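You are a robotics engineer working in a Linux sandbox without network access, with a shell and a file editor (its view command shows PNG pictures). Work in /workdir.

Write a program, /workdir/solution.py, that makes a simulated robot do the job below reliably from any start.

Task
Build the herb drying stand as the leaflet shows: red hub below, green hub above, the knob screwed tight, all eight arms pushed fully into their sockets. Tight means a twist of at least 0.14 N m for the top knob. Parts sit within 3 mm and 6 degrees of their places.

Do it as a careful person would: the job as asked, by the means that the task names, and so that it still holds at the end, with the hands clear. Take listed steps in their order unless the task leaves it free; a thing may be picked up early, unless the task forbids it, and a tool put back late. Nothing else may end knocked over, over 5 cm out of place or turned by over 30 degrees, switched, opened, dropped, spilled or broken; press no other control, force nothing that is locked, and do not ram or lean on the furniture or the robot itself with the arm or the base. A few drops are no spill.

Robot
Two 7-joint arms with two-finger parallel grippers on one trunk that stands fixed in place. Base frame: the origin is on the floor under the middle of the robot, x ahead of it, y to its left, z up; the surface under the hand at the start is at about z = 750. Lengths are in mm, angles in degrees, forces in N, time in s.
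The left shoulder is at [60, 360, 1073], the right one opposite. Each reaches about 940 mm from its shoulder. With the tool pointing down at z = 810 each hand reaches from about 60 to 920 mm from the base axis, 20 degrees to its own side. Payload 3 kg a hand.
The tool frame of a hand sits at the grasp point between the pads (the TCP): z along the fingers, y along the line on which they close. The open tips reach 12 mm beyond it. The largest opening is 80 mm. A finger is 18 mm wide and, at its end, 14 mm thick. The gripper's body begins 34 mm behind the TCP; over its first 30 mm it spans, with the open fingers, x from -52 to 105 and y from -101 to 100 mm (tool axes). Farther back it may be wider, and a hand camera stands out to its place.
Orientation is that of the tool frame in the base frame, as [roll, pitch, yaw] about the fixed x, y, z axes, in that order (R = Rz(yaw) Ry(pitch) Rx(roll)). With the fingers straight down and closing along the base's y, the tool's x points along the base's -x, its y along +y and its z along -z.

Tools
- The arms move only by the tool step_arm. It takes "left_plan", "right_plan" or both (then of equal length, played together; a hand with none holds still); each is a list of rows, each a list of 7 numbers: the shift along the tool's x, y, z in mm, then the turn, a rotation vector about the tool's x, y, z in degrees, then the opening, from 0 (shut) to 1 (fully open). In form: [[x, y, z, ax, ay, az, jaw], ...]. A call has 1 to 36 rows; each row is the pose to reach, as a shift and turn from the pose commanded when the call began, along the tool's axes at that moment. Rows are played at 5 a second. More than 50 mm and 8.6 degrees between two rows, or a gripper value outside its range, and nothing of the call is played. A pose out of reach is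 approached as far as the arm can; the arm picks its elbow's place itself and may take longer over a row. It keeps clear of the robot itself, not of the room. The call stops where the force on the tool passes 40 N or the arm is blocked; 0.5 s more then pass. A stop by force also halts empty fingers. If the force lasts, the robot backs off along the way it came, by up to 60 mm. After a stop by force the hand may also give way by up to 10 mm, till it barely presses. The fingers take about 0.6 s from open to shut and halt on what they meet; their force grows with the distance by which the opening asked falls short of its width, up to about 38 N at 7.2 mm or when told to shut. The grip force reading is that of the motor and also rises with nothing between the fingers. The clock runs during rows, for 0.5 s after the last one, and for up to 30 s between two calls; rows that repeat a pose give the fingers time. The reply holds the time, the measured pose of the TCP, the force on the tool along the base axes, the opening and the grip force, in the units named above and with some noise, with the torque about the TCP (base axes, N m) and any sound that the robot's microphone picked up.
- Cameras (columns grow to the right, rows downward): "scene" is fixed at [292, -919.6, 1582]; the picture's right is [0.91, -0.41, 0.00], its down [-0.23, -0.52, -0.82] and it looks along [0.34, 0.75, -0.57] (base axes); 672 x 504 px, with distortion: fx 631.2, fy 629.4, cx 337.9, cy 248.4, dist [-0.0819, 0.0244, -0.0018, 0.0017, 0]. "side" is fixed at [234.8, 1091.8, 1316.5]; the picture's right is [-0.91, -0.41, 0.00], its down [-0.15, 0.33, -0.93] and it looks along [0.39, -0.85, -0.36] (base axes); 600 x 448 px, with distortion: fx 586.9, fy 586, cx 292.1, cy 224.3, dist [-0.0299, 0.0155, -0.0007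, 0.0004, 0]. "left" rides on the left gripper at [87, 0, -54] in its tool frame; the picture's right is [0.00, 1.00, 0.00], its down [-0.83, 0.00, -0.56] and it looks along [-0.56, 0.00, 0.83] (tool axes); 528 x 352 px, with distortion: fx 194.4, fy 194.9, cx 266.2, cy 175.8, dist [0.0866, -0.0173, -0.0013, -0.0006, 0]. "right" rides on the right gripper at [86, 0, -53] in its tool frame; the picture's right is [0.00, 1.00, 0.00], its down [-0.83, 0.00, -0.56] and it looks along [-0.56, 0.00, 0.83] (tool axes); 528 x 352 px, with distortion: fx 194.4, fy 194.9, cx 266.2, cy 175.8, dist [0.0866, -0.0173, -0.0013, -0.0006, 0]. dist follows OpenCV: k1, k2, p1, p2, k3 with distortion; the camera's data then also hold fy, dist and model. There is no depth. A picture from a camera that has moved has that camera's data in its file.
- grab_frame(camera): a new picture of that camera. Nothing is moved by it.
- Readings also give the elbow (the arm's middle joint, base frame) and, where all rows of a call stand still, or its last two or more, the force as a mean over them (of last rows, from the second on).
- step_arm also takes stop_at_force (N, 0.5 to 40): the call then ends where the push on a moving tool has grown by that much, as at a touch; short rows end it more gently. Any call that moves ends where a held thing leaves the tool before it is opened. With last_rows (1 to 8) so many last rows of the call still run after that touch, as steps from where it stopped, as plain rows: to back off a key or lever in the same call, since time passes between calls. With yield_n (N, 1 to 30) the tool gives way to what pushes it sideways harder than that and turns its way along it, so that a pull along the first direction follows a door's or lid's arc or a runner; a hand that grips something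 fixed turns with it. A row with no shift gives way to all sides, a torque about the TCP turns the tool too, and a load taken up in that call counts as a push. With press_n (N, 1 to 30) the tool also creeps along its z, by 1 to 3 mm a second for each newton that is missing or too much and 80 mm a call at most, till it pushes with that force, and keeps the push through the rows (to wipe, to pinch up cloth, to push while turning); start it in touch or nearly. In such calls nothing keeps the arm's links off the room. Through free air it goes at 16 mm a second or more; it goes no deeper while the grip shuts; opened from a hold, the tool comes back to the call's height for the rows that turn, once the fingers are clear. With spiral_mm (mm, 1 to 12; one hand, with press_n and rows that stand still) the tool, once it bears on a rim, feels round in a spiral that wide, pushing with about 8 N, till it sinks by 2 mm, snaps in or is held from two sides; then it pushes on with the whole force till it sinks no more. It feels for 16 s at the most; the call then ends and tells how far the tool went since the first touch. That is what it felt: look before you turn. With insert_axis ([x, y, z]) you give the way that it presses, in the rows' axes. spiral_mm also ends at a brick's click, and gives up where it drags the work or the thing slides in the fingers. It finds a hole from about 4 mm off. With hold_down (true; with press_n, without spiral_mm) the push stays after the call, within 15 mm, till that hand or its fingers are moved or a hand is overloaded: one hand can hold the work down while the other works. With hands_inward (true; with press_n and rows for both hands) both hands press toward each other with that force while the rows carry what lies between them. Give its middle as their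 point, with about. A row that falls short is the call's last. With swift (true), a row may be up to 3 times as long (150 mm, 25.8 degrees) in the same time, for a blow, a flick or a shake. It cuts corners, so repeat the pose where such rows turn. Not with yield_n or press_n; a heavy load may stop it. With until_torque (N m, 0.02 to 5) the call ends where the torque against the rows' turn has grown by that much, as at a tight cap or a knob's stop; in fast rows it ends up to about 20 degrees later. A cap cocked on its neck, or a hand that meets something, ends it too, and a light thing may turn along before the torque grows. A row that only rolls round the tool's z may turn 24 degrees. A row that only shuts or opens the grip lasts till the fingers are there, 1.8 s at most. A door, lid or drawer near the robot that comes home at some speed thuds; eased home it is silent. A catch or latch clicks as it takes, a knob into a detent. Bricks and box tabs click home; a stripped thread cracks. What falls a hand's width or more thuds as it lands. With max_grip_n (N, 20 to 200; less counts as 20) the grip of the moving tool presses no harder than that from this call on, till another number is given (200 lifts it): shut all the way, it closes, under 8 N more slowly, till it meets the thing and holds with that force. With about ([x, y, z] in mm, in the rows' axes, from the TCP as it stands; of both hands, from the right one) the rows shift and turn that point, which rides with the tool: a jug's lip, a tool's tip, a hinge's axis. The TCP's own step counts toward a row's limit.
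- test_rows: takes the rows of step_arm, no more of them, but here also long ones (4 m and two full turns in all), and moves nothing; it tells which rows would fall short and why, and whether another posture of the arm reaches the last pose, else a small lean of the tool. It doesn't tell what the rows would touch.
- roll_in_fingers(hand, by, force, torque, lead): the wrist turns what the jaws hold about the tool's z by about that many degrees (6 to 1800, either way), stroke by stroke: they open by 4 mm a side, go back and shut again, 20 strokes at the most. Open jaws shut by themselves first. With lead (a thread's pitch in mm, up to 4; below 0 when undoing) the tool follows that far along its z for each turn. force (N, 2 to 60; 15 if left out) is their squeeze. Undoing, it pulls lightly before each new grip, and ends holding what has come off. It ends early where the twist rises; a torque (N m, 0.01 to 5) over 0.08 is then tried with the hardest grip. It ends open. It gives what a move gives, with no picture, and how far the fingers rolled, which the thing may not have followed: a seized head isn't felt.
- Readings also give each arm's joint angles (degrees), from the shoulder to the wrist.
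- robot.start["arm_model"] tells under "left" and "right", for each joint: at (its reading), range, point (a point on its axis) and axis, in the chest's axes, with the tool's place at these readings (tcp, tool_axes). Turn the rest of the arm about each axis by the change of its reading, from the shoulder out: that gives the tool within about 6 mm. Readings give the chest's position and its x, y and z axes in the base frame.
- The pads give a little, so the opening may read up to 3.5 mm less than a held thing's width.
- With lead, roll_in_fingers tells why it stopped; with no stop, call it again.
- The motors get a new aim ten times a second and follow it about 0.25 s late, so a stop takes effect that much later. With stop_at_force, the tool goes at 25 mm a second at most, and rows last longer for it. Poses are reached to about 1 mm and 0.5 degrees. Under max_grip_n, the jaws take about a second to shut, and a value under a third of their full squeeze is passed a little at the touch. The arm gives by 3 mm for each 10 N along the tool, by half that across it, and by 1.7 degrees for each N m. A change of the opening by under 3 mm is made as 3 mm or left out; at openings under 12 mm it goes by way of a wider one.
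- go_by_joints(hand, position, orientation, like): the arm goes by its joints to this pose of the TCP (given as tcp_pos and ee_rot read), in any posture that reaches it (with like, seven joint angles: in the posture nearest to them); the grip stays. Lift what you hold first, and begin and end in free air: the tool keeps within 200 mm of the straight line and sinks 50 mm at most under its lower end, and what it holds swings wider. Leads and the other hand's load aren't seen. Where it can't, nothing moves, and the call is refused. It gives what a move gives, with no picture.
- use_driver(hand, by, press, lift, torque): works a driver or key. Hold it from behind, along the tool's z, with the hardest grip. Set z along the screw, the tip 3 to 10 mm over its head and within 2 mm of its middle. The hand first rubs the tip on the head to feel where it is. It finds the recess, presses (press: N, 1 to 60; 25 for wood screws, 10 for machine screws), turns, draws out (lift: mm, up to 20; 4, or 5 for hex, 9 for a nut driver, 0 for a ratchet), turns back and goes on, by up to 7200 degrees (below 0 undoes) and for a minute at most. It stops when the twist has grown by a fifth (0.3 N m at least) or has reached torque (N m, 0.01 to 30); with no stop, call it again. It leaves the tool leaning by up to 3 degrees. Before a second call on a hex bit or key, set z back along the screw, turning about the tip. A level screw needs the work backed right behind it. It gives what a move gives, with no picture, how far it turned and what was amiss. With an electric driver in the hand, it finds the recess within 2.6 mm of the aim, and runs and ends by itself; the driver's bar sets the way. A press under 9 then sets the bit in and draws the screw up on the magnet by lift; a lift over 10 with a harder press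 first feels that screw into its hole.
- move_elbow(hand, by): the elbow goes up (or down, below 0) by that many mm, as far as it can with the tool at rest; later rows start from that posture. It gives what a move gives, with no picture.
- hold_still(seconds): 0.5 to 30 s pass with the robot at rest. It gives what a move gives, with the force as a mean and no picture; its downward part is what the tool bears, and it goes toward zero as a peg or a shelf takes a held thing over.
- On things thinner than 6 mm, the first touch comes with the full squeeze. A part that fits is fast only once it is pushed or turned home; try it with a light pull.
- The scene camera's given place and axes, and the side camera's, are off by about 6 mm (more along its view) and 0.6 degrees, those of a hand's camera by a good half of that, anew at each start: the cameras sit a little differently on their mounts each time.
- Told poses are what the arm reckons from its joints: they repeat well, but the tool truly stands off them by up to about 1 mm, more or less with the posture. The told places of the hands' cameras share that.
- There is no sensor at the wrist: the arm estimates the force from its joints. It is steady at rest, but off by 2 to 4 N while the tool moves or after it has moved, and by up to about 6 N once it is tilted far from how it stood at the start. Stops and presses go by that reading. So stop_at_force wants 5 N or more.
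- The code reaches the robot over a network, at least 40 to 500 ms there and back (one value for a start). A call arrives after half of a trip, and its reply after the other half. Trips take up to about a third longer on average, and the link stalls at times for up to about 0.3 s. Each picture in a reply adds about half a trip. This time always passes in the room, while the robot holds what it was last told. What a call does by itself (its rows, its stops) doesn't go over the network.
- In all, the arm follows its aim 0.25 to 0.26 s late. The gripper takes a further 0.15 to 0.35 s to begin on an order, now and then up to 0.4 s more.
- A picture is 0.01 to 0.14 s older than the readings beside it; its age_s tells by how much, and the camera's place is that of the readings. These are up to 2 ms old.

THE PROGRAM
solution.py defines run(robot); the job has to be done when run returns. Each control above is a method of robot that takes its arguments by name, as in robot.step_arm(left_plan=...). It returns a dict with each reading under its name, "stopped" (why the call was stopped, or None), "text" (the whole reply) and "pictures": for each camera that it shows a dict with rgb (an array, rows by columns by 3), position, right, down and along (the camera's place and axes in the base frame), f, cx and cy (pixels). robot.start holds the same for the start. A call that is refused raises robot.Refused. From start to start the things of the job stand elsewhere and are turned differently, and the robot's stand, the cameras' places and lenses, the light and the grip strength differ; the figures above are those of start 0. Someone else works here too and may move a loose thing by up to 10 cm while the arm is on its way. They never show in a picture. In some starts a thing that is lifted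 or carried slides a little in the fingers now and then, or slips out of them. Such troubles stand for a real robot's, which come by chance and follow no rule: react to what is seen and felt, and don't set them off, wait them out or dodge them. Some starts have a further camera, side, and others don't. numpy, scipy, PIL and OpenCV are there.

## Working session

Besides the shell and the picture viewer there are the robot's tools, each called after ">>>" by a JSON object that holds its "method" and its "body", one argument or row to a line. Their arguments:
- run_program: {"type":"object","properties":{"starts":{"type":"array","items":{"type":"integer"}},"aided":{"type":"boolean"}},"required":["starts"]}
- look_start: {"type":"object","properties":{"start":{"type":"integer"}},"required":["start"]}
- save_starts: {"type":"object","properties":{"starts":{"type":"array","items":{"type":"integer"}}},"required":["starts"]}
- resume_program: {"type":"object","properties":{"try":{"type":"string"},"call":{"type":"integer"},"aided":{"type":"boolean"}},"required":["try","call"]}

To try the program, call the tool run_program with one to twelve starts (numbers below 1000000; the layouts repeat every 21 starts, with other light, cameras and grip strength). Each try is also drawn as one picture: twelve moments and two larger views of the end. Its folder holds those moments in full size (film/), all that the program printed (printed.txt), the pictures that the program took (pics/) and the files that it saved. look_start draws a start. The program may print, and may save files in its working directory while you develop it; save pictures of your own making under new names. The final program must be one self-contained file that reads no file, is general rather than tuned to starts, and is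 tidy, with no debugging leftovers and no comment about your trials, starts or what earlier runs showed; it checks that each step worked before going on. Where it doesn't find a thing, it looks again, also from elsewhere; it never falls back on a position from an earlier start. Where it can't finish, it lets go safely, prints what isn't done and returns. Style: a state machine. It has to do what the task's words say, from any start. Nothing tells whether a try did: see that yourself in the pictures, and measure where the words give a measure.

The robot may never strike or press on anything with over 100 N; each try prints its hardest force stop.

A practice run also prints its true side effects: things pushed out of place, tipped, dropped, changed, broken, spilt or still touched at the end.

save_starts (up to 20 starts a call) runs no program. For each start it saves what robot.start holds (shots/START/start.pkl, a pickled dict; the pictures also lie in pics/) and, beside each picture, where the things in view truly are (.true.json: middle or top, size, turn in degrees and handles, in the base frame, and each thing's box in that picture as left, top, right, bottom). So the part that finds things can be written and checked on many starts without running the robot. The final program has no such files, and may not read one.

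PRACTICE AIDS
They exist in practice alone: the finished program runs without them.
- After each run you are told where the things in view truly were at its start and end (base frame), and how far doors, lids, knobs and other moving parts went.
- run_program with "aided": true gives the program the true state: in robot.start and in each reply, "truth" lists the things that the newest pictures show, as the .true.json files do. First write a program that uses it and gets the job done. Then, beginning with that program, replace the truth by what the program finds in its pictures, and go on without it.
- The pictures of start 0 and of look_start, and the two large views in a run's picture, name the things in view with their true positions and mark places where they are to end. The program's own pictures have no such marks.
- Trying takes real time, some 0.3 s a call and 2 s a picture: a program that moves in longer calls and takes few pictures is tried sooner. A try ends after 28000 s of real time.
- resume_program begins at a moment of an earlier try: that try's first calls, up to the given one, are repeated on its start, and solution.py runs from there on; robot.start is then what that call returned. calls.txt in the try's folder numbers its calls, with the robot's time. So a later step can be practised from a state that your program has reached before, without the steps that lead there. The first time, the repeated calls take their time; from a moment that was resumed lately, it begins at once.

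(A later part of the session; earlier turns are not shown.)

>>> {"method": "run_program", "body": {
  "starts": [13,7,5,2,3,4]
}}

```text
start 13: the program ran to its end; ended at 3208 s after 1359 calls; force stops 0; side effects: none; picture: runs/023_start13/film.png
truly, at the start (base frame, mm): herb stand post middle [850.0, 241.0, 782.0], turned 147.0 degrees; hub spacer middle [655.0, 40.0, 774.0], turned -90.0 degrees; drying arm middle [770.0, 245.0, 773.0], turned 0.0 degrees; drying arm middle [724.0, 245.0, 773.0], turned 0.0 degrees; drying arm middle [678.0, 245.0, 773.0], turned 0.0 degrees; drying arm middle [632.0, 245.0, 773.0], turned 0.0 degrees; red hub middle [635.0, -114.0, 772.0], turned 85.0 degrees; drying arm middle [770.0, -245.0, 773.0], turned 0.0 degrees; drying arm middle [724.0, -245.0, 773.0], turned 0.0 degrees; drying arm middle [678.0, -245.0, 773.0], turned 0.0 degrees; drying arm middle [632.0, -245.0, 773.0], turned 0.0 degrees; green hub middle [752.0, -367.0, 772.0], turned 161.0 degrees; top knob middle [719.0, -149.0, 775.0], turned 85.0 degrees; herb stand work board middle [740.0, 0.0, 765.0], turned -90.0 degrees; herb stand foot middle [790.0, 0.0, 773.0], turned -90.0 degrees
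truly, at the end (base frame, mm): herb stand post middle [754.0, -12.0, 876.0], turned -74.0 degrees; hub spacer middle [754.0, -12.0, 933.0], turned -89.0 degrees; drying arm middle [770.0, 245.0, 773.0], turned 0.0 degrees; drying arm middle [724.0, 245.0, 773.0], turned 0.0 degrees; drying arm middle [678.0, 245.0, 773.0], turned 0.0 degrees; drying arm middle [632.0, 245.0, 773.0], turned 0.0 degrees; red hub middle [755.0, -12.0, 905.0], turned 106.0 degrees; drying arm middle [770.0, -245.0, 773.0], turned 0.0 degrees; drying arm middle [724.0, -245.0, 773.0], turned 0.0 degrees; drying arm middle [678.0, -245.0, 773.0], turned 0.0 degrees; drying arm middle [632.0, -245.0, 773.0], turned 0.0 degrees; green hub middle [755.0, -12.0, 961.0], turned 106.0 degrees; top knob middle [754.0, -12.0, 997.0], turned 78.0 degrees
truly, parts that move: kitchen scale tare button slides from 0 (shut) to 2 (open) mm: -0 at the start, -0 to -0 on the way, -0 at the end
post: in place
red: in place
spacer: in place
green: in place
knob: in place
tighten: the green hub is not clearly seen under the knob
fetch: the green is not to be found
tighten: the green hub is not clearly seen under the knob
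fetch: the green is not to be found
draw_out: the spacer is no longer where it was
fetch: the spacer is not to be found
fetch: the spacer is not to be found
fetch: the spacer is not to be found
fetch: the spacer is not to be found
draw_out: the post is no longer where it was
fetch: the green is not to be found
tighten: the green hub is not clearly seen under the knob
draw_out: the spacer is no longer where it was
fetch: the spacer is not to be found
fetch: the spacer is not to be found
fetch: the spacer is not to be found
Not done: spacer, green, knob, red arm 1, red arm 2, red arm 3, red arm 4, green arm 1, green arm 2, green arm 3, green arm 4, tightening the knob

start 7: the program ran to its end; ended at 787 s after 310 calls; force stops 0; side effects: none; picture: runs/023_start7/film.png
truly, at the start (base frame, mm): herb stand post middle [850.0, 291.0, 782.0], turned 155.0 degrees; hub spacer middle [638.0, 70.0, 774.0], turned -172.0 degrees; drying arm middle [770.0, 295.0, 773.0], turned 0.0 degrees; drying arm middle [724.0, 295.0, 773.0], turned 0.0 degrees; drying arm middle [678.0, 295.0, 773.0], turned 0.0 degrees; drying arm middle [632.0, 295.0, 773.0], turned 0.0 degrees; red hub middle [658.0, -23.0, 772.0], turned 117.0 degrees; drying arm middle [770.0, -195.0, 773.0], turned 0.0 degrees; drying arm middle [724.0, -195.0, 773.0], turned 0.0 degrees; drying arm middle [678.0, -195.0, 773.0], turned 0.0 degrees; drying arm middle [632.0, -195.0, 773.0], turned 0.0 degrees; green hub middle [837.0, -295.0, 772.0], turned 29.0 degrees; top knob middle [908.0, 85.0, 766.0], turned 142.0 degrees; herb stand work board middle [740.0, 50.0, 765.0], turned -90.0 degrees; herb stand foot middle [790.0, 50.0, 773.0], turned -90.0 degrees
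truly, at the end (base frame, mm): herb stand post middle [752.0, 50.0, 876.0], turned -69.0 degrees; hub spacer middle [752.0, 50.0, 933.0], turned -180.0 degrees; drying arm middle [770.0, 295.0, 773.0], turned 0.0 degrees; drying arm middle [724.0, 295.0, 773.0], turned 0.0 degrees; drying arm middle [678.0, 295.0, 773.0], turned 0.0 degrees; drying arm middle [632.0, 295.0, 773.0], turned 0.0 degrees; red hub middle [752.0, 50.0, 905.0], turned 112.0 degrees; drying arm middle [770.0, -195.0, 773.0], turned 0.0 degrees; drying arm middle [724.0, -195.0, 773.0], turned 0.0 degrees; drying arm middle [678.0, -195.0, 773.0], turned 0.0 degrees; drying arm middle [632.0, -195.0, 773.0], turned 0.0 degrees; green hub middle [752.0, 51.0, 961.0], turned 111.0 degrees; top knob middle [752.0, 50.0, 997.0], turned -173.0 degrees
truly, parts that move: kitchen scale tare button slides from 0 (shut) to 2 (open) mm: -0 at the start, -0 to -0 on the way, -0 at the end
post: in place
red: in place
spacer: in place
green: in place
knob: in place
tighten: the green hub is not clearly seen under the knob
draw_out: the red is not clearly seen in the fingers
put_in: the red is not clearly seen in the fingers
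lay_down: no place to lay the red down
put_in: the red is not clearly seen in the fingers
lay_down: no place to lay the red down
put_in: the red is not clearly seen in the fingers
lay_down: no place to lay the red down
put_in: the red is not clearly seen in the fingers
lay_down: no place to lay the red down
Not done: red, spacer, green, knob, red arm 1, red arm 2, red arm 3, red arm 4, green arm 1, green arm 2, green arm 3, green arm 4, tightening the knob

start 5: the program ran to its end; ended at 6051 s after 2661 calls; force stops 0; side effects: none; picture: runs/023_start5/film.png
truly, at the start (base frame, mm): herb stand post middle [850.0, 91.0, 782.0], turned 157.0 degrees; hub spacer middle [616.0, -152.0, 774.0], turned 54.0 degrees; drying arm middle [770.0, 95.0, 773.0], turned 0.0 degrees; drying arm middle [724.0, 95.0, 773.0], turned 0.0 degrees; drying arm middle [678.0, 95.0, 773.0], turned 0.0 degrees; drying arm middle [632.0, 95.0, 773.0], turned 0.0 degrees; red hub middle [838.0, -300.0, 772.0], turned -45.0 degrees; drying arm middle [770.0, -395.0, 773.0], turned 0.0 degrees; drying arm middle [724.0, -395.0, 773.0], turned 0.0 degrees; drying arm middle [678.0, -395.0, 773.0], turned 0.0 degrees; drying arm middle [632.0, -395.0, 773.0], turned 0.0 degrees; green hub middle [908.0, -440.0, 767.0], turned 16.0 degrees; top knob middle [679.0, -287.0, 775.0], turned 159.0 degrees; herb stand work board middle [740.0, -150.0, 765.0], turned -90.0 degrees
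truly, at the end (base frame, mm): herb stand post middle [753.0, -150.0, 876.0], turned -16.0 degrees; hub spacer middle [753.0, -150.0, 933.0], turned 53.0 degrees; drying arm middle [770.0, 95.0, 773.0], turned 0.0 degrees; drying arm middle [724.0, 95.0, 773.0], turned 0.0 degrees; drying arm middle [678.0, 95.0, 773.0], turned 0.0 degrees; drying arm middle [632.0, 95.0, 773.0], turned 0.0 degrees; red hub middle [753.0, -150.0, 905.0], turned -15.0 degrees; drying arm middle [770.0, -395.0, 773.0], turned 0.0 degrees; drying arm middle [724.0, -395.0, 773.0], turned 0.0 degrees; drying arm middle [678.0, -395.0, 773.0], turned 0.0 degrees; drying arm middle [632.0, -395.0, 773.0], turned 0.0 degrees; green hub middle [753.0, -150.0, 961.0], turned -16.0 degrees; top knob middle [753.0, -150.0, 997.0], turned 175.0 degrees
truly, parts that move: kitchen scale tare button slides from 0 (shut) to 2 (open) mm: -0 at the start, -0 to -0 on the way, -0 at the end
post: in place
red: in place
spacer: in place
green: in place
knob: in place
tighten: the green hub is not clearly seen under the knob
tighten: the green hub is not clearly seen under the knob
tighten: the green hub is not clearly seen under the knob
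draw_out: the spacer is no longer where it was
fetch: the post is not to be found
fetch: the red is not to be found
fetch: the post is not to be found
fetch: the red is not to be found
fetch: the post is not to be found
fetch: the red is not to be found
fetch: the red is not to be found
fetch: the red is not to be found
fetch: the post is not to be found
fetch: the post is not to be found
fetch: the red is not to be found
fetch: the red is not to be found
fetch: the spacer is not to be found
fetch: the spacer is not to be found
fetch: the spacer is not to be found
draw_out: the post is no longer where it was
fetch: the knob is not to be found
tighten: the green hub is not clearly seen under the knob
fetch: the green is not to be found
draw_out: the spacer is no longer where it was
fetch: the spacer is not to be found
fetch: the spacer is not to be found
fetch: the spacer is not to be found
fetch: the spacer is not to be found
fetch: the spacer is not to be found
Not done: spacer, green, knob, red arm 1, red arm 2, red arm 3, red arm 4, green arm 1, green arm 2, green arm 3, green arm 4, tightening the knob

start 2: the program ran to its end; ended at 2314 s after 931 calls; force stops 0; side effects: none; picture: runs/023_start2/film.png
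truly, at the start (base frame, mm): herb stand post middle [850.0, 191.0, 782.0], turned 160.0 degrees; hub spacer middle [624.0, 5.0, 774.0], turned -104.0 degrees; drying arm middle [770.0, 195.0, 773.0], turned 0.0 degrees; drying arm middle [724.0, 195.0, 773.0], turned 0.0 degrees; drying arm middle [678.0, 195.0, 773.0], turned 0.0 degrees; drying arm middle [632.0, 195.0, 773.0], turned 0.0 degrees; red hub middle [860.0, -181.0, 772.0], turned 141.0 degrees; drying arm middle [770.0, -295.0, 773.0], turned 0.0 degrees; drying arm middle [724.0, -295.0, 773.0], turned 0.0 degrees; drying arm middle [678.0, -295.0, 773.0], turned 0.0 degrees; drying arm middle [632.0, -295.0, 773.0], turned 0.0 degrees; green hub middle [870.0, -326.0, 772.0], turned 2.0 degrees; top knob middle [678.0, -87.0, 775.0], turned 136.0 degrees; herb stand work board middle [740.0, -50.0, 765.0], turned -90.0 degrees; herb stand foot middle [790.0, -50.0, 773.0], turned -90.0 degrees
truly, at the end (base frame, mm): herb stand post middle [752.0, -50.0, 876.0], turned -75.0 degrees; hub spacer middle [628.0, -81.0, 774.0], turned -96.0 degrees; drying arm middle [770.0, 195.0, 773.0], turned 0.0 degrees; drying arm middle [724.0, 195.0, 773.0], turned 0.0 degrees; drying arm middle [678.0, 195.0, 773.0], turned 0.0 degrees; drying arm middle [632.0, 195.0, 773.0], turned 0.0 degrees; red hub middle [752.0, -50.0, 905.0], turned 105.0 degrees; drying arm middle [770.0, -295.0, 773.0], turned 0.0 degrees; drying arm middle [724.0, -295.0, 773.0], turned 0.0 degrees; drying arm middle [678.0, -295.0, 773.0], turned 0.0 degrees; drying arm middle [632.0, -295.0, 773.0], turned 0.0 degrees; green hub middle [870.0, -326.0, 772.0], turned 2.0 degrees; top knob middle [678.0, -87.0, 775.0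], turned 136.0 degrees
truly, parts that move: kitchen scale tare button slides from 0 (shut) to 2 (open) mm: -0 at the start, -0 to -0 on the way, -0 at the end
post: in place
red: in place
fetch: the spacer is no longer where it was
fetch: the spacer is not to be found
fetch: the spacer is not to be found
fetch: the spacer is not to be found
fetch: the spacer is not to be found
fetch: the spacer is not to be found
fetch: the spacer is not to be found
fetch: the spacer is not to be found
fetch: the spacer is not to be found
Not done: spacer, green, knob, red arm 1, red arm 2, red arm 3, red arm 4, green arm 1, green arm 2, green arm 3, green arm 4, tightening the knob

start 3: the program ran to its end; ended at 2670 s after 1130 calls; force stops 0; side effects: none; picture: runs/023_start3/film.png
truly, at the start (base frame, mm): herb stand post middle [850.0, 141.0, 782.0], turned 158.0 degrees; hub spacer middle [612.0, -74.0, 774.0], turned 168.0 degrees; drying arm middle [770.0, 145.0, 773.0], turned 0.0 degrees; drying arm middle [724.0, 145.0, 773.0], turned 0.0 degrees; drying arm middle [678.0, 145.0, 773.0], turned 0.0 degrees; drying arm middle [632.0, 145.0, 773.0], turned 0.0 degrees; red hub middle [838.0, -250.0, 772.0], turned -45.0 degrees; drying arm middle [770.0, -345.0, 773.0], turned 0.0 degrees; drying arm middle [724.0, -345.0, 773.0], turned 0.0 degrees; drying arm middle [678.0, -345.0, 773.0], turned 0.0 degrees; drying arm middle [632.0, -345.0, 773.0], turned 0.0 degrees; green hub middle [884.0, -424.0, 772.0], turned -106.0 degrees; top knob middle [667.0, -154.0, 775.0], turned -166.0 degrees; herb stand work board middle [740.0, -100.0, 765.0], turned -90.0 degrees; herb stand foot middle [790.0, -100.0, 773.0], turned -90.0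 degrees
truly, at the end (base frame, mm): herb stand post middle [737.0, -103.0, 876.0], turned -55.0 degrees; hub spacer middle [736.0, -103.0, 933.0], turned 172.0 degrees; drying arm middle [770.0, 145.0, 773.0], turned 0.0 degrees; drying arm middle [724.0, 145.0, 773.0], turned 0.0 degrees; drying arm middle [678.0, 145.0, 773.0], turned 0.0 degrees; drying arm middle [632.0, 145.0, 773.0], turned 0.0 degrees; red hub middle [737.0, -102.0, 905.0], turned -55.0 degrees; drying arm middle [770.0, -345.0, 773.0], turned 0.0 degrees; drying arm middle [724.0, -345.0, 773.0], turned 0.0 degrees; drying arm middle [678.0, -345.0, 773.0], turned 0.0 degrees; drying arm middle [632.0, -345.0, 773.0], turned 0.0 degrees; green hub middle [737.0, -103.0, 961.0], turned -55.0 degrees; top knob middle [737.0, -103.0, 997.0], turned -162.0 degrees
post: in place
red: in place
spacer: in place
green: in place
knob: in place
tighten: the green hub is not clearly seen under the knob
draw_out: the spacer is no longer where it was
fetch: the spacer is not to be found
fetch: the spacer is not to be found
fetch: the spacer is not to be found
fetch: the spacer is not to be found
fetch: the spacer is not to be found
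fetch: the spacer is not to be found
fetch: the spacer is not to be found
fetch: the spacer is not to be found
Not done: spacer, green, knob, red arm 1, red arm 2, red arm 3, red arm 4, green arm 1, green arm 2, green arm 3, green arm 4, tightening the knob

start 4: the program ran to its end; ended at 2702 s after 1127 calls; force stops 0; side effects: none; picture: runs/023_start4/film.png
truly, at the start (base frame, mm): herb stand post middle [850.0, 191.0, 782.0], turned 161.0 degrees; hub spacer middle [610.0, -2.0, 774.0], turned -74.0 degrees; drying arm middle [770.0, 195.0, 773.0], turned 0.0 degrees; drying arm middle [724.0, 195.0, 773.0], turned 0.0 degrees; drying arm middle [678.0, 195.0, 773.0], turned 0.0 degrees; drying arm middle [632.0, 195.0, 773.0], turned 0.0 degrees; red hub middle [900.0, -201.0, 769.0], turned -30.0 degrees; drying arm middle [770.0, -295.0, 773.0], turned 0.0 degrees; drying arm middle [724.0, -295.0, 773.0], turned 0.0 degrees; drying arm middle [678.0, -295.0, 773.0], turned 0.0 degrees; drying arm middle [632.0, -295.0, 773.0], turned 0.0 degrees; green hub middle [882.0, -345.0, 772.0], turned -83.0 degrees; top knob middle [733.0, -149.0, 775.0], turned 138.0 degrees; herb stand work board middle [740.0, -50.0, 765.0], turned -90.0 degrees; herb stand foot middle [790.0, -50.0, 773.0], turned -90.0 degrees
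truly, at the end (base frame, mm): herb stand post middle [753.0, -49.0, 876.0], turned -76.0 degrees; hub spacer middle [753.0, -49.0, 933.0], turned -74.0 degrees; drying arm middle [770.0, 195.0, 773.0], turned 0.0 degrees; drying arm middle [724.0, 195.0, 773.0], turned 0.0 degrees; drying arm middle [678.0, 195.0, 773.0], turned 0.0 degrees; drying arm middle [632.0, 195.0, 773.0], turned 0.0 degrees; red hub middle [753.0, -49.0, 905.0], turned 14.0 degrees; drying arm middle [770.0, -295.0, 773.0], turned 0.0 degrees; drying arm middle [724.0, -295.0, 773.0], turned 0.0 degrees; drying arm middle [678.0, -295.0, 773.0], turned 0.0 degrees; drying arm middle [632.0, -295.0, 773.0], turned 0.0 degrees; green hub middle [753.0, -49.0, 961.0], turned -77.0 degrees; top knob middle [753.0, -49.0, 997.0], turned 134.0 degrees
truly, parts that move: kitchen scale tare button slides from 0 (shut) to 2 (open) mm: -0 at the start, -0 to -0 on the way, -0 at the end
post: in place
red: in place
spacer: in place
green: in place
knob: in place
tighten: the green hub is not clearly seen under the knob
tighten: the green hub is not clearly seen under the knob
draw_out: the spacer is no longer where it was
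fetch: the spacer is not to be found
fetch: the spacer is not to be found
fetch: the spacer is not to be found
fetch: the spacer is not to be found
fetch: the spacer is not to be found
fetch: the spacer is not to be found
fetch: the spacer is not to be found
fetch: the spacer is not to be found
Not done: spacer, green, knob, red arm 1, red arm 2, red arm 3, red arm 4, green arm 1, green arm 2, green arm 3, green arm 4, tightening the knob
```

```bash
cd /workdir; sed -n '/== tighten/,$p' runs/023_start13/log.txt | cut -c1-200 | head -60
```

```text
[ 540| 474.0|c234|v82] == tighten red arm 1
[ 544| 482.6|c239|v83]   measure green [83] 0.00 [0] [0. 0. 0. 0. 0. 0.]
[ 547| 482.6|c239|v83]   measure green [83] 0.00 [0] [0. 0. 0. 0. 0. 0.]
[ 547| 482.6|c239|v83] PRINT tighten: the green hub is not clearly seen under the knob
[ 547| 482.6|c239|v83] == recover red arm 1
[ 548| 485.6|c241|v83]   TEXT step_arm ['right hand out of reach, approached as far as the arm can: row 5 (row 5: the arm is stretched; short by 9.0 mm and 0.0 degrees)']
[ 551| 489.4|c242|v83]   vantage right n6 far198 rise60 head-177 lean31 2.5s
[ 554| 494.4|c244|v84]   measure foot [84] 0.81 [121] [ 1.12 -0.77 -0.19 -0.04  0.08  0.05]
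[ 557| 494.4|c244|v84]   vantage right n6 far216 rise64 head-79 lean53 2.7s
[ 562| 505.1|c249|v85]   measure foot [84, 85] 0.85 [121 116] [-0.3  -0.46  0.64 -0.13 -0.14  0.21]
[ 567| 505.1|c249|v85]   vantage right n6 far219 rise42 head134 lean17 4.5s
[ 571| 512.1|c252|v86]   measure foot [84, 85, 86] 0.87 [122 116 569] [-1.58  1.23  0.12  0.31  0.46 -0.34]
[ 571| 512.1|c252|v86]   in joint post 0.94 -2.7
[ 571| 512.1|c252|v86]   in joint red 0.93 1.1
[ 571| 512.1|c252|v86]   in joint spacer 0.9 0.0
[ 572| 512.1|c252|v86]   in joint green 0.03 0.4
[ 581| 512.1|c252|v86]   in joint green 0.1 32.3
[ 587| 525.0|c255|v86]   vantage left n6 far283 rise83 head-130 lean34 1.4s
[ 600| 530.1|c258|v87] stock [('foot', 754, -12, 770), ('red', 755, -13, 904), ('spacer', 755, -13, 931), ('post', 754, -12, 863), ('arm', 631, 245, 773), ('arm', 677, 246, 773), ('arm', 770, 246, 773
[ 606| 540.9|c260|v87]   vantage right n6 far285 rise86 head112 lean31 3.0s
[ 619| 547.0|c264|v88] stock [('foot', 754, -12, 770), ('red', 755, -13, 904), ('spacer', 755, -13, 931), ('post', 754, -12, 863), ('arm', 631, 245, 773), ('arm', 677, 246, 773), ('arm', 770, 246, 773
[ 621| 547.0|c264|v88]   vantage right n6 far276 rise85 head-15 lean33 2.5s
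[ 629| 555.6|c267|v89] stock [('foot', 754, -12, 770), ('red', 755, -13, 904), ('spacer', 755, -13, 931), ('post', 754, -12, 863), ('arm', 631, 245, 773), ('arm', 677, 246, 773), ('arm', 770, 246, 773
[ 629| 555.6|c267|v89] == fetch green
[ 635| 562.0|c269|v89]   vantage left n6 far280 rise86 head-15 lean35 3.4s
[ 639| 567.7|c272|v90] stock [('foot', 754, -12, 770), ('red', 755, -13, 904), ('spacer', 755, -13, 931), ('post', 754, -12, 863), ('arm', 631, 245, 773), ('arm', 677, 246, 773), ('arm', 770, 246, 773
[ 643| 573.3|c274|v90]   vantage right n6 far276 rise83 head167 lean40 2.2s
[ 653| 580.3|c278|v91] stock [('foot', 754, -12, 770), ('red', 755, -13, 904), ('spacer', 755, -13, 931), ('post', 754, -12, 863), ('arm', 631, 245, 773), ('arm', 677, 246, 773), ('arm', 770, 246, 773
[ 654| 580.3|c278|v91]   vantage right n6 far254 rise83 head-111 lean33 1.8s
[ 660| 588.4|c281|v92] stock [('foot', 754, -12, 770), ('red', 755, -13, 904), ('spacer', 755, -13, 931), ('post', 754, -12, 863), ('arm', 631, 245, 773), ('arm', 677, 246, 773), ('arm', 770, 246, 773
[ 664| 592.6|c283|v92]   vantage left n6 far257 rise82 head52 lean17 2.7s
[ 668| 596.9|c285|v93] stock [('foot', 754, -12, 770), ('red', 755, -13, 904), ('spacer', 755, -13, 931), ('post', 754, -12, 863), ('arm', 631, 245, 773), ('arm', 677, 246, 773), ('arm', 770, 246, 773
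[ 672| 601.0|c286|v93]   vantage right n6 far278 rise85 head123 lean35 3.2s
[ 682| 608.4|c290|v94] stock [('foot', 754, -12, 770), ('red', 755, -13, 904), ('spacer', 755, -13, 931), ('post', 754, -12, 863), ('arm', 631, 245, 773), ('arm', 677, 246, 773), ('arm', 770, 246, 773
[ 684| 608.4|c290|v94]   vantage right n6 far296 rise86 head15 lean33 2.0s
[ 688| 616.2|c293|v95] stock [('foot', 754, -12, 770), ('red', 755, -13, 904), ('spacer', 755, -13, 931), ('post', 754, -12, 863), ('arm', 631, 245, 773), ('arm', 677, 246, 773), ('arm', 770, 246, 773
[ 693| 621.6|c295|v95]   vantage left n6 far271 rise84 head133 lean28 4.0s
[ 697| 625.9|c298|v96] stock [('foot', 754, -12, 770), ('red', 755, -13, 904), ('spacer', 755, -13, 931), ('post', 754, -12, 863), ('arm', 631, 245, 773), ('arm', 677, 246, 773), ('arm', 770, 246, 773
[ 701| 629.9|c300|v96]   vantage right n6 far301 rise79 head163 lean44 2.9s
[ 712| 635.4|c303|v97] stock [('foot', 754, -12, 770), ('red', 755, -13, 904), ('spacer', 755, -13, 931), ('post', 754, -12, 863), ('arm', 631, 245, 773), ('arm', 677, 246, 773), ('arm', 770, 246, 773
[ 714| 635.4|c303|v97]   vantage right n6 far261 rise84 head74 lean32 2.2s
[ 719| 642.5|c305|v98] stock [('foot', 754, -12, 770), ('red', 755, -13, 904), ('spacer', 755, -13, 931), ('post', 754, -12, 863), ('arm', 631, 245, 773), ('arm', 677, 246, 773), ('arm', 770, 246, 773
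[ 723| 647.5|c307|v98]   vantage left n6 far280 rise85 head-145 lean30 2.3s
[ 727| 652.6|c310|v99] stock [('foot', 754, -12, 770), ('red', 755, -13, 904), ('spacer', 755, -13, 931), ('post', 754, -12, 863), ('arm', 631, 245, 773), ('arm', 677, 246, 773), ('arm', 770, 246, 773
[ 731| 656.9|c312|v99]   vantage right n6 far291 rise85 head-124 lean31 3.1s
[ 741| 663.3|c316|v100] stock [('foot', 754, -12, 770), ('red', 755, -13, 904), ('spacer', 755, -13, 931), ('post', 754, -12, 863), ('arm', 631, 245, 773), ('arm', 677, 246, 773), ('arm', 770, 246, 77
[ 743| 663.3|c316|v100]   vantage right n6 far264 rise79 head-157 lean31 2.2s
[ 747| 670.0|c319|v101] stock [('foot', 754, -12, 770), ('red', 755, -13, 904), ('spacer', 755, -13, 931), ('post', 754, -12, 863), ('arm', 631, 245, 773), ('arm', 677, 246, 773), ('arm', 770, 246, 77
[ 750| 673.1|c320|v101]   vantage left n6 far281 rise83 head-172 lean38 1.6s
[ 755| 678.5|c323|v102] stock [('foot', 754, -12, 770), ('red', 755, -13, 904), ('spacer', 755, -13, 931), ('post', 754, -12, 863), ('arm', 631, 245, 773), ('arm', 677, 246, 773), ('arm', 770, 246, 77
[ 760| 684.1|c325|v102]   vantage right n6 far271 rise85 head-163 lean34 2.8s
[ 768| 688.5|c328|v103] stock [('foot', 754, -12, 770), ('red', 755, -13, 904), ('spacer', 755, -13, 931), ('post', 754, -12, 863), ('arm', 631, 245, 773), ('arm', 677, 246, 773), ('arm', 770, 246, 77
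[ 769| 688.5|c328|v103]   vantage right n6 far268 rise88 head-180 lean36 1.3s
[ 773| 696.0|c331|v104] stock [('foot', 754, -12, 770), ('red', 755, -13, 904), ('spacer', 755, -13, 931), ('post', 754, -12, 863), ('arm', 631, 245, 773), ('arm', 677, 246, 773), ('arm', 770, 246, 77
[ 776| 700.4|c333|v104]   vantage left n6 far256 rise78 head177 lean35 2.2s
[ 780| 705.5|c336|v105] stock [('foot', 754, -12, 770), ('red', 755, -13, 904), ('spacer', 755, -13, 931), ('post', 754, -12, 863), ('arm', 631, 245, 773), ('arm', 677, 246, 773), ('arm', 770, 246, 77
[ 786| 711.4|c338|v105]   vantage right n6 far299 rise79 head149 lean38 4.5s
[ 795| 718.4|c342|v106] stock [('foot', 754, -12, 770), ('red', 755, -13, 904), ('spacer', 755, -13, 931), ('post', 754, -12, 863), ('arm', 631, 245, 773), ('arm', 677, 246, 773), ('arm', 770, 246, 77
[ 797| 718.4|c342|v106]   vantage right n6 far291 rise84 head-172 lean35 1.7s
[ 801| 726.3|c345|v107] stock [('foot', 754, -12, 770), ('red', 755, -13, 904), ('spacer', 755, -13, 931), ('post', 754, -12, 863), ('arm', 631, 245, 773), ('arm', 677, 246, 773), ('arm', 770, 246, 77
```

```bash
cd /workdir && sed -n '/== fetch spacer/,$p' runs/023_start2/log.txt | cut -c1-200 | head -40
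```

```text
[ 397| 339.3|c124|v43] == fetch spacer
[ 410| 347.9|c127|v43]   vantage left n6 far116 rise67 head37 lean11 9.9s
[ 415| 356.1|c130|v44]   measure spacer [44] 0.96 [117] [ 1.77  2.04  0.28 -0.12  0.21 -0.01]
[ 415| 356.1|c130|v44]   located spacer [624.09   4.87 774.29] [0. 0. 1.]
[ 421| 356.1|c130|v44]   plan spacer [624.09   4.87 774.29] right c1.0 w29.4 lean15 z20 tilt15/15 gc0.8
[ 430| 375.1|c137|v45]   measure spacer [44, 45] 0.50 [117 117] [-0.   -0.    0.3  -0.05  0.07 -0.  ]
[ 430| 375.1|c137|v45] PRINT fetch: the spacer is no longer where it was
[ 430| 375.1|c137|v45] == recover spacer
[ 436| 378.2|c138|v45]   vantage right n6 far192 rise68 head99 lean31 4.4s
[ 439| 384.5|c141|v46]   measure foot [46] 0.92 [398] [ 0.99 -0.08  0.6  -0.64 -0.11 -0.15]
[ 443| 384.5|c141|v46]   vantage right n6 far228 rise52 head-140 lean12 3.8s
[ 447| 394.1|c144|v47]   measure foot [46, 47] 0.93 [397 447] [-0.98 -0.78  0.7  -0.26  0.22 -0.15]
[ 451| 394.1|c144|v47]   vantage right n6 far206 rise46 head-46 lean63 3.4s
[ 455| 402.7|c147|v48]   measure foot [46, 47, 48] 0.92 [400 451 508] [ 0.05  0.23  0.18 -0.   -0.03  0.1 ]
[ 456| 402.7|c147|v48]   in joint post 0.91 -1.2
[ 456| 402.7|c147|v48]   in joint red 0.9 -0.2
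[ 457| 402.7|c147|v48]   in joint spacer 0.11 -1.0
[ 465| 402.7|c147|v48]   in joint spacer 0.2 33.9
[ 465| 402.7|c147|v48] == fetch spacer
[ 473| 416.8|c149|v48]   vantage left n6 far117 rise68 head129 lean10 4.1s
[ 476| 425.2|c152|v49]   measure spacer [49] 0.00 [117] [ 0.04 -0.03  0.    0.    0.   -0.  ]
[ 482| 433.3|c154|v49]   vantage right n6 far118 rise68 head-111 lean0 1.9s
[ 486| 439.4|c157|v50]   measure spacer [50] 0.10 [99] [-2.22 -2.51  1.14  0.98 -0.7  -0.35]
[ 491| 446.9|c159|v50]   vantage left n6 far251 rise80 head-161 lean36 1.3s
[ 495| 451.8|c162|v51] stock [('foot', 752, -51, 770), ('red', 753, -50, 905), ('green', 871, -330, 772), ('knob', 677, -88, 776), ('post', 752, -51, 865), ('arm', 677, 194, 773), ('arm', 770, 194, 77
[ 498| 458.2|c164|v51]   vantage right n6 far301 rise82 head160 lean38 1.6s
[ 502| 465.6|c168|v52] stock [('foot', 752, -51, 770), ('red', 753, -50, 905), ('green', 871, -330, 772), ('knob', 677, -88, 776), ('post', 752, -51, 865), ('arm', 677, 194, 773), ('arm', 770, 194, 77
[ 504| 465.6|c168|v52]   vantage right n6 far257 rise81 head-66 lean25 1.7s
[ 508| 471.5|c171|v53] stock [('foot', 752, -51, 770), ('red', 753, -50, 905), ('green', 871, -330, 772), ('knob', 677, -88, 776), ('post', 752, -51, 865), ('arm', 677, 194, 773), ('arm', 770, 194, 77
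[ 511| 476.5|c172|v53]   vantage left n6 far260 rise81 head81 lean28 1.0s
[ 516| 483.1|c175|v54] stock [('foot', 752, -51, 770), ('red', 753, -50, 905), ('green', 871, -330, 772), ('knob', 677, -88, 776), ('post', 752, -51, 865), ('arm', 677, 194, 773), ('arm', 770, 194, 77
[ 520| 489.4|c177|v54]   vantage right n6 far284 rise81 head151 lean38 2.0s
[ 523| 494.5|c180|v55] stock [('foot', 752, -51, 770), ('red', 753, -50, 905), ('green', 871, -330, 772), ('knob', 677, -88, 776), ('post', 752, -51, 865), ('arm', 677, 194, 773), ('arm', 770, 194, 77
[ 525| 494.5|c180|v55]   vantage right n6 far281 rise81 head59 lean33 1.4s
[ 528| 500.8|c183|v56] stock [('foot', 752, -51, 770), ('red', 753, -50, 905), ('green', 871, -330, 772), ('knob', 677, -88, 776), ('post', 752, -51, 865), ('arm', 677, 194, 773), ('arm', 770, 194, 77
[ 531| 505.6|c184|v56]   vantage left n6 far265 rise83 head151 lean29 1.0s
[ 534| 510.8|c187|v57] stock [('foot', 752, -51, 770), ('red', 753, -50, 905), ('green', 871, -330, 772), ('knob', 677, -88, 776), ('post', 752, -51, 865), ('arm', 677, 194, 773), ('arm', 770, 194, 77
[ 539| 517.7|c189|v57]   vantage right n6 far319 rise88 head-174 lean31 2.5s
[ 545| 524.0|c192|v58] stock [('foot', 752, -51, 770), ('red', 753, -50, 905), ('green', 871, -330, 772), ('knob', 677, -88, 776), ('post', 752, -51, 865), ('arm', 677, 194, 773), ('arm', 770, 194, 77
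[ 546| 524.0|c192|v58]   vantage right n6 far278 rise85 head134 lean35 1.6s
```

```bash
cd /workdir && wc -l src/* dev/* && cat src/a_geometry.py src/b_shape.py src/c_parts.py
```

```text
    75 src/a_geometry.py
   129 src/b_shape.py
   111 src/c_parts.py
   246 src/d_vision.py
    90 src/e_arm.py
    72 src/f_rig.py
   158 src/g_room.py
   176 src/h_find.py
   175 src/i_plan.py
   213 src/j_bench.py
   385 src/k_skills.py
   181 src/l_job.py
    23 dev/base.py
     6 dev/build.py
    30 dev/col.py
     5 dev/ed.py
    55 dev/geo.py
    94 dev/geo1.py
    19 dev/kin0.py
     5 dev/m.py
    10 dev/mont.py
    18 dev/off.py
    22 dev/show.py
    93 dev/spy.py
    29 dev/t1.py
    17 dev/t2.py
    20 dev/t3.py
    14 dev/t4.py
    38 dev/t5.py
    11 dev/t6.py
    27 dev/t7.py
    16 dev/tab.py
    92 dev/x0.py
    27 dev/x1.py
     7 dev/x2.py
    23 dev/x3.py
    19 dev/x4.py
  2731 total
from collections import Counter
from contextlib import suppress
from functools import lru_cache
from itertools import product
from operator import itemgetter
from typing import NamedTuple

import cv2
import numpy as np
from scipy.spatial import cKDTree
from scipy.spatial.distance import cdist
from scipy.spatial.transform import Rotation

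X, Y, Z = np.eye(3)
first = itemgetter(0)
inverse = np.linalg.inv


# ----------------------------------------------------------------------------
# Poses: 4 x 4 matrices, lengths in mm, angles in degrees
# ----------------------------------------------------------------------------

def unit(v):
    v = np.asarray(v, float)
    return v / np.maximum(np.linalg.norm(v, axis=-1, keepdims=True), 1e-12)


def pose(place=(0, 0, 0), axes=None):
    T = np.eye(4)
    T[:3, 3] = place
    if axes is not None:
        T[:3, :3] = axes
    return T


def shift(x=0.0, y=0.0, z=0.0):
    return pose((x, y, z))


def turn(axis, degrees=1.0):
    return pose(axes=Rotation.from_rotvec(np.asarray(axis, float) * degrees, degrees=True).as_matrix())


def nudge(step):
    """The pose of a shift and a rotation vector."""
    return pose(step[:3]) @ turn(step[3:])


def between(A, B):
    """Shift and rotation vector that lead from pose A to pose B, in A's axes."""
    T = inverse(A) @ B
    return np.r_[T[:3, 3], Rotation.from_matrix(T[:3, :3]).as_rotvec(degrees=True)]


def apply(T, points):
    return np.asarray(points, float) @ T[:3, :3].T + T[:3, 3]


def angle(a, b):
    return np.degrees(np.arccos(np.clip(unit(a) @ unit(b), -1, 1)))


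def heading(v):
    return np.degrees(np.arctan2(v[1], v[0]))


def wrap(degrees, period=360.0):
    return (degrees + period / 2) % period - period / 2


def frame(place, z, x):
    """The pose whose z axis is z and whose x axis is as near to x as can be."""
    z = unit(z)
    y = unit(np.cross(z, x))
    return pose(place, np.column_stack([np.cross(y, z), y, z]))


# ----------------------------------------------------------------------------
# Shapes: solids that hide things, and the edges that they show in a picture
# ----------------------------------------------------------------------------

CREASE, HOLE, SMOOTH = 0, 1, 2   # a smooth edge shows only as part of the outline


class Shape:
    def __init__(self, colour, spacing=2.0, roughness=0.0):
        self.colour = colour
        self.spacing = spacing           # of the edge points
        self.roughness = roughness       # how far the real outline strays from this one
        self.marks = np.zeros((0, 10))   # point, tangent, way into the hole, kind
        self.rings = np.zeros((0, 8))    # centre, axis, radius, slope
        self.cones = np.zeros((0, 9))    # base, axis, length, radius, slope
        self.boxes = np.zeros((0, 15))   # centre, three axes, half sizes

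    def _steps(self, length, least=1):
        n = max(least, int(round(length / self.spacing)))
        return (np.arange(n) + 0.5) / n

    def _mark(self, T, points, tangents, inward, kind):
        R = T[:3, :3].T
        rows = np.column_stack([apply(T, points), tangents @ R, inward @ R, np.full(len(points), kind)])
        self.marks = np.vstack([self.marks, rows])

    def line(self, T, a, b, kind=CREASE, inward=Z):
        a, b = np.asarray(a, float), np.asarray(b, float)
        spacing = 0.5 if kind == HOLE else 1.0
        s = 0.08 + 0.84 * self._steps(np.linalg.norm(b - a) / spacing, 2)[:, None]
        self._mark(T, a + s * (b - a), np.tile(unit(b - a), (len(s), 1)), np.tile(inward, (len(s), 1)), kind)

    def circle(self, T, z, r, kind=CREASE):
        a = 2 * np.pi * self._steps(2 * np.pi * r, 12)
        out = np.column_stack([np.cos(a), np.sin(a), 0 * a])
        self._mark(T, r * out + z * Z, np.cross(Z, out), -out, kind)

    def square_hole(self, T, z, half):
        for k in range(4):
            self.line(T @ turn(Z, 90 * k), (half, -half, z), (half, half, z), HOLE, -X)

    def turned(self, T, profile, sharp=(), smooth=(), outline=True):
        """A solid of revolution about T's z from (z, radius) pairs; sharp and smooth list those that show as rims."""
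        for (z0, r0), (z1, r1) in zip(profile, profile[1:]):
            if z1 - z0 < 1e-6:
                continue
            slope = (r1 - r0) / (z1 - z0)
            self.cones = np.vstack([self.cones, np.r_[apply(T, z0 * Z), T[:3, 2], z1 - z0, r0, slope]])
            for s in self._steps(z1 - z0) if outline else ():
                ring = np.r_[apply(T, (z0 + s * (z1 - z0)) * Z), T[:3, 2], r0 + s * (r1 - r0), slope]
                self.rings = np.vstack([self.rings, ring])
        for k in sharp:
            self.circle(T, *profile[k])
        for k in smooth:
            self.circle(T, *profile[k], SMOOTH)

    def block(self, T, low, high, edges=True):
        low, high = np.asarray(low, float), np.asarray(high, float)
        self.boxes = np.vstack([self.boxes, np.r_[apply(T, (low + high) / 2), T[:3, :3].T.ravel(), (high - low) / 2]])
        for k in range(3) if edges else ():
            for u in (low, high):
                for v in (low, high):
                    a = low.copy()
                    a[(k + 1) % 3], a[(k + 2) % 3] = u[(k + 1) % 3], v[(k + 2) % 3]
                    b = a.copy()
                    b[k] = high[k]
                    self.line(T, a, b)

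    def edges(self, eye):
        """Edge points as seen from eye (own frame): rows like marks, and which of them exist."""
        centre, axis, r, slope = self.rings[:, :3], self.rings[:, 3:6], self.rings[:, 6:7], self.rings[:, 7:]
        d = centre - eye
        along = np.sum(d * axis, 1, keepdims=True)
        across = d - along * axis
        cos = (slope * along - r) / np.maximum(np.linalg.norm(across, axis=1, keepdims=True), 1e-6)
        real = np.abs(cos[:, 0]) < 0.98
        cos = np.clip(cos, -1, 1)
        rows = [self.marks]
        for sign in (1, -1):
            out = cos * unit(across) + sign * np.sqrt(1 - cos ** 2) * np.cross(axis, unit(across))
            rows.append(np.column_stack([centre + r * out, unit(axis + slope * out), -out, 0 * r]))
        return np.vstack(rows), np.r_[np.ones(len(self.marks), bool), real, real]

    def hit(self, eye, rays, reach, grow=0.0):
        """Which of the unit rays from eye meet the shape within reach, the shape grown by some mm."""
        found = np.zeros(len(rays), bool)
        reach = np.broadcast_to(reach, len(rays))[:, None]
        if len(self.cones):
            axis, length, radius, slope = self.cones[:, 3:6], *self.cones[:, 6:].T
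            e = eye - self.cones[:, :3]
            z0 = np.sum(e * axis, 1)
            dz = rays @ axis.T
            dz = np.where(np.abs(dz) < 1e-9, 1e-9, dz)
            ta, tb = (-grow - z0) / dz, (length + grow - z0) / dz
            t0, t1 = np.maximum(np.minimum(ta, tb), 0), np.minimum(np.maximum(ta, tb), reach)
            r0 = radius + grow * np.hypot(1, slope) + slope * z0
            a = 1 - dz ** 2 * (1 + slope ** 2)
            b = rays @ e.T - z0 * dz - r0 * slope * dz
            c = np.sum(e * e, 1) - z0 ** 2 - r0 ** 2
            mid = np.minimum(np.maximum(-b / np.where(np.abs(a) < 1e-9, 1e-9, a), t0), t1)
            inside = np.min([(a * t + 2 * b) * t + c for t in (t0, t1, mid)], axis=0) < 0
            found |= np.any(inside & (t0 < t1) & (length + 2 * grow > 0), 1)
        for box in self.boxes:
            axes, half = box[3:12].reshape(3, 3), box[12:] + grow
            e, d = axes @ (eye - box[:3]), rays @ axes.T
            d = np.where(np.abs(d) < 1e-9, 1e-9, d)
            ta, tb = (-half - e) / d, (half - e) / d
            found |= np.maximum(np.minimum(ta, tb).max(1), 0) < np.minimum(np.maximum(ta, tb).min(1), reach[:, 0])
        return found

    def cloud(self, spacing=6.0):
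        """Points all over the surface."""
        def spread(low, high):
            return np.linspace(low, high, int(np.ceil((high - low) / spacing)) + 1)
        points = []
        for cone in self.cones:
            length, radius, slope = cone[6:]
            T = frame(cone[:3], cone[3:6], X + 0.37 * Y + 0.11 * Z)
            for z in spread(0, length * np.hypot(1, slope)) / np.hypot(1, slope):
                r = radius + slope * z
                a = spread(0, 2 * np.pi * r)[1:] / r
                points.append(apply(T, np.column_stack([r * np.cos(a), r * np.sin(a), z + 0 * a])))
        for box in self.boxes:
            grid = np.stack(np.meshgrid(*[spread(-h, h) for h in box[12:]]), -1).reshape(-1, 3)
            skin = grid[np.any(np.abs(grid) > box[12:] - 1e-6, 1)]
            points.append(box[:3] + skin @ box[3:12].reshape(3, 3))
        return np.vstack(points)


# ----------------------------------------------------------------------------
# The kit and the gripper. Each part's z is its axis, its origin at its lower end.
# ----------------------------------------------------------------------------

HERE = np.eye(4)
HUBS = ("red", "green")
ARM_LENGTH = 130.0
SOCKET_RISE = 15.0
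SOCKET_DEPTH = 18.3
POST_SQUARE_TOP, POST_TOP = 209.0, 221.0
SEAT = {"post": 6.0, "red": 133.0, "spacer": 159.0, "green": 189.0, "knob": 215.0}   # heights over the foot's sole


def socket(hub, k):
    """The mouth of a hub's socket in the hub's frame: z points out of it, x upward."""
    bearing = 90 * k + (45 if hub == "green" else 0)
    return turn(Z, bearing) @ shift(z=6.0) @ turn(Y, 90 - SOCKET_RISE) @ turn(Z, 180) @ shift(z=40.0)


def foot_shape():
    s = Shape("iron", 3.0)
    s.turned(HERE, [(0, 60.3), (3.5, 60.3), (14, 28), (20, 20.7), (28, 20.7)], sharp=(0, 1, 4))
    s.square_hole(HERE, 28, 9.1)
    return s


def post_shape():
    s = Shape("wood")
    s.block(HERE, (-8.9, -8.9, 0), (8.9, 8.9, 22))
    s.turned(HERE, [(22, 15), (34, 15), (40, 11.2), (68, 12.6), (109.5, 10.6), (115.3, 15), (127, 15)], sharp=(0, 6))
    s.block(HERE, (-7, -7, 127), (7, 7, POST_SQUARE_TOP))
    s.turned(HERE, [(POST_SQUARE_TOP, 2.7), (POST_TOP, 2.7)], outline=False)
    return s


def hub_shape(colour):
    s = Shape(colour)
    s.turned(HERE, [(0, 16.9), (26, 16.9)], sharp=(0, 1))
    for z in (0, 26):
        s.square_hole(HERE, z, 7.25)
    for k in range(4):
        s.turned(socket(colour, k), [(-25, 9.25), (0, 9.25)], sharp=(1,))
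        s.circle(socket(colour, k), 0, 6.25, HOLE)
    return s


def spacer_shape():
    s = Shape("brown")
    s.turned(HERE, [(0, 14.9), (30, 14.9)], sharp=(0, 1))
    for z in (0, 30):
        s.circle(HERE, z, 10.45, HOLE)
    return s


def knob_shape():
    s = Shape("brass", 1.5, 0.45)
    s.turned(HERE, [(0, 13), (3.6, 13), (3.7, 9), (10.2, 9), (10.3, 11.8), (14.5, 14.4), (23, 14.7), (27, 12.2), (30.5, 8.2),
                    (34.2, 0.5)], sharp=(0,), smooth=(1, 4, 5, 6, 7, 8))
    return s


def arm_shape():
    s = Shape("wood", 2.5)
    s.turned(HERE, [(0, 5.2), (0.8, 6), (ARM_LENGTH - 0.8, 6), (ARM_LENGTH, 5.2)], sharp=(0, 3))
    return s


def rest_shape():
    s = Shape("wood")
    s.block(HERE, (-14, -14, -5), (1, 14, 5), edges=False)
    return s


def gripper_shape(width, camera=True):
    """The hand in its tool frame; the first two boxes are the finger tips."""
    s = Shape("rubber", 1.0)
    for low, high in (((-9.5, 0, -7), (9.5, 14, 12)), ((-10, 7, -22), (10, 22, -7)), ((-11, 3, -34), (11, 27, -22))):
        for T in (HERE, turn(Z, 180)):
            s.block(T @ shift(y=width / 2), low, high, edges=False)
    s.block(HERE, (-22, -96, -45), (22, 96, -34), edges=False)
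    s.block(HERE, (-31, -102, -100), (31, 102, -45), edges=False)
    s.block(HERE, (-53, -20, -82), (-31, 20, -38), edges=False)
    s.block(HERE, (-55, -55, -160), (55, 55, -100), edges=False)
    if camera:
        s.block(HERE, (68, -15, -78), (108, 15, -38), edges=False)
        s.block(HERE, (31, -6, -92), (70, 6, -58), edges=False)
    return s


SHAPES = {"foot": foot_shape(), "post": post_shape(), "red": hub_shape("red"), "green": hub_shape("green"),
          "spacer": spacer_shape(), "knob": knob_shape(), "arm": arm_shape(), "rest": rest_shape()}
CLOUDS = {kind: shape.cloud() for kind, shape in SHAPES.items()}
MIDDLE = {"foot": 10.0, "post": 100.0, "red": 13.0, "green": 13.0, "spacer": 15.0, "knob": 17.0,
          "arm": ARM_LENGTH / 2, "rest": 0.0}


class Body:
    """A thing and its pose: in the base frame, or in the tool frame of the hand that holds it."""

    def __init__(self, kind, T, hand=None, shape=None):
        self.kind, self.T, self.hand = kind, T, hand
        self.shape = shape or SHAPES[kind]

    def placed(self, tools):
        return self.T if self.hand is None else tools[self.hand] @ self.T

    @property
    def middle(self):
        return apply(self.T, MIDDLE[self.kind] * Z)
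```

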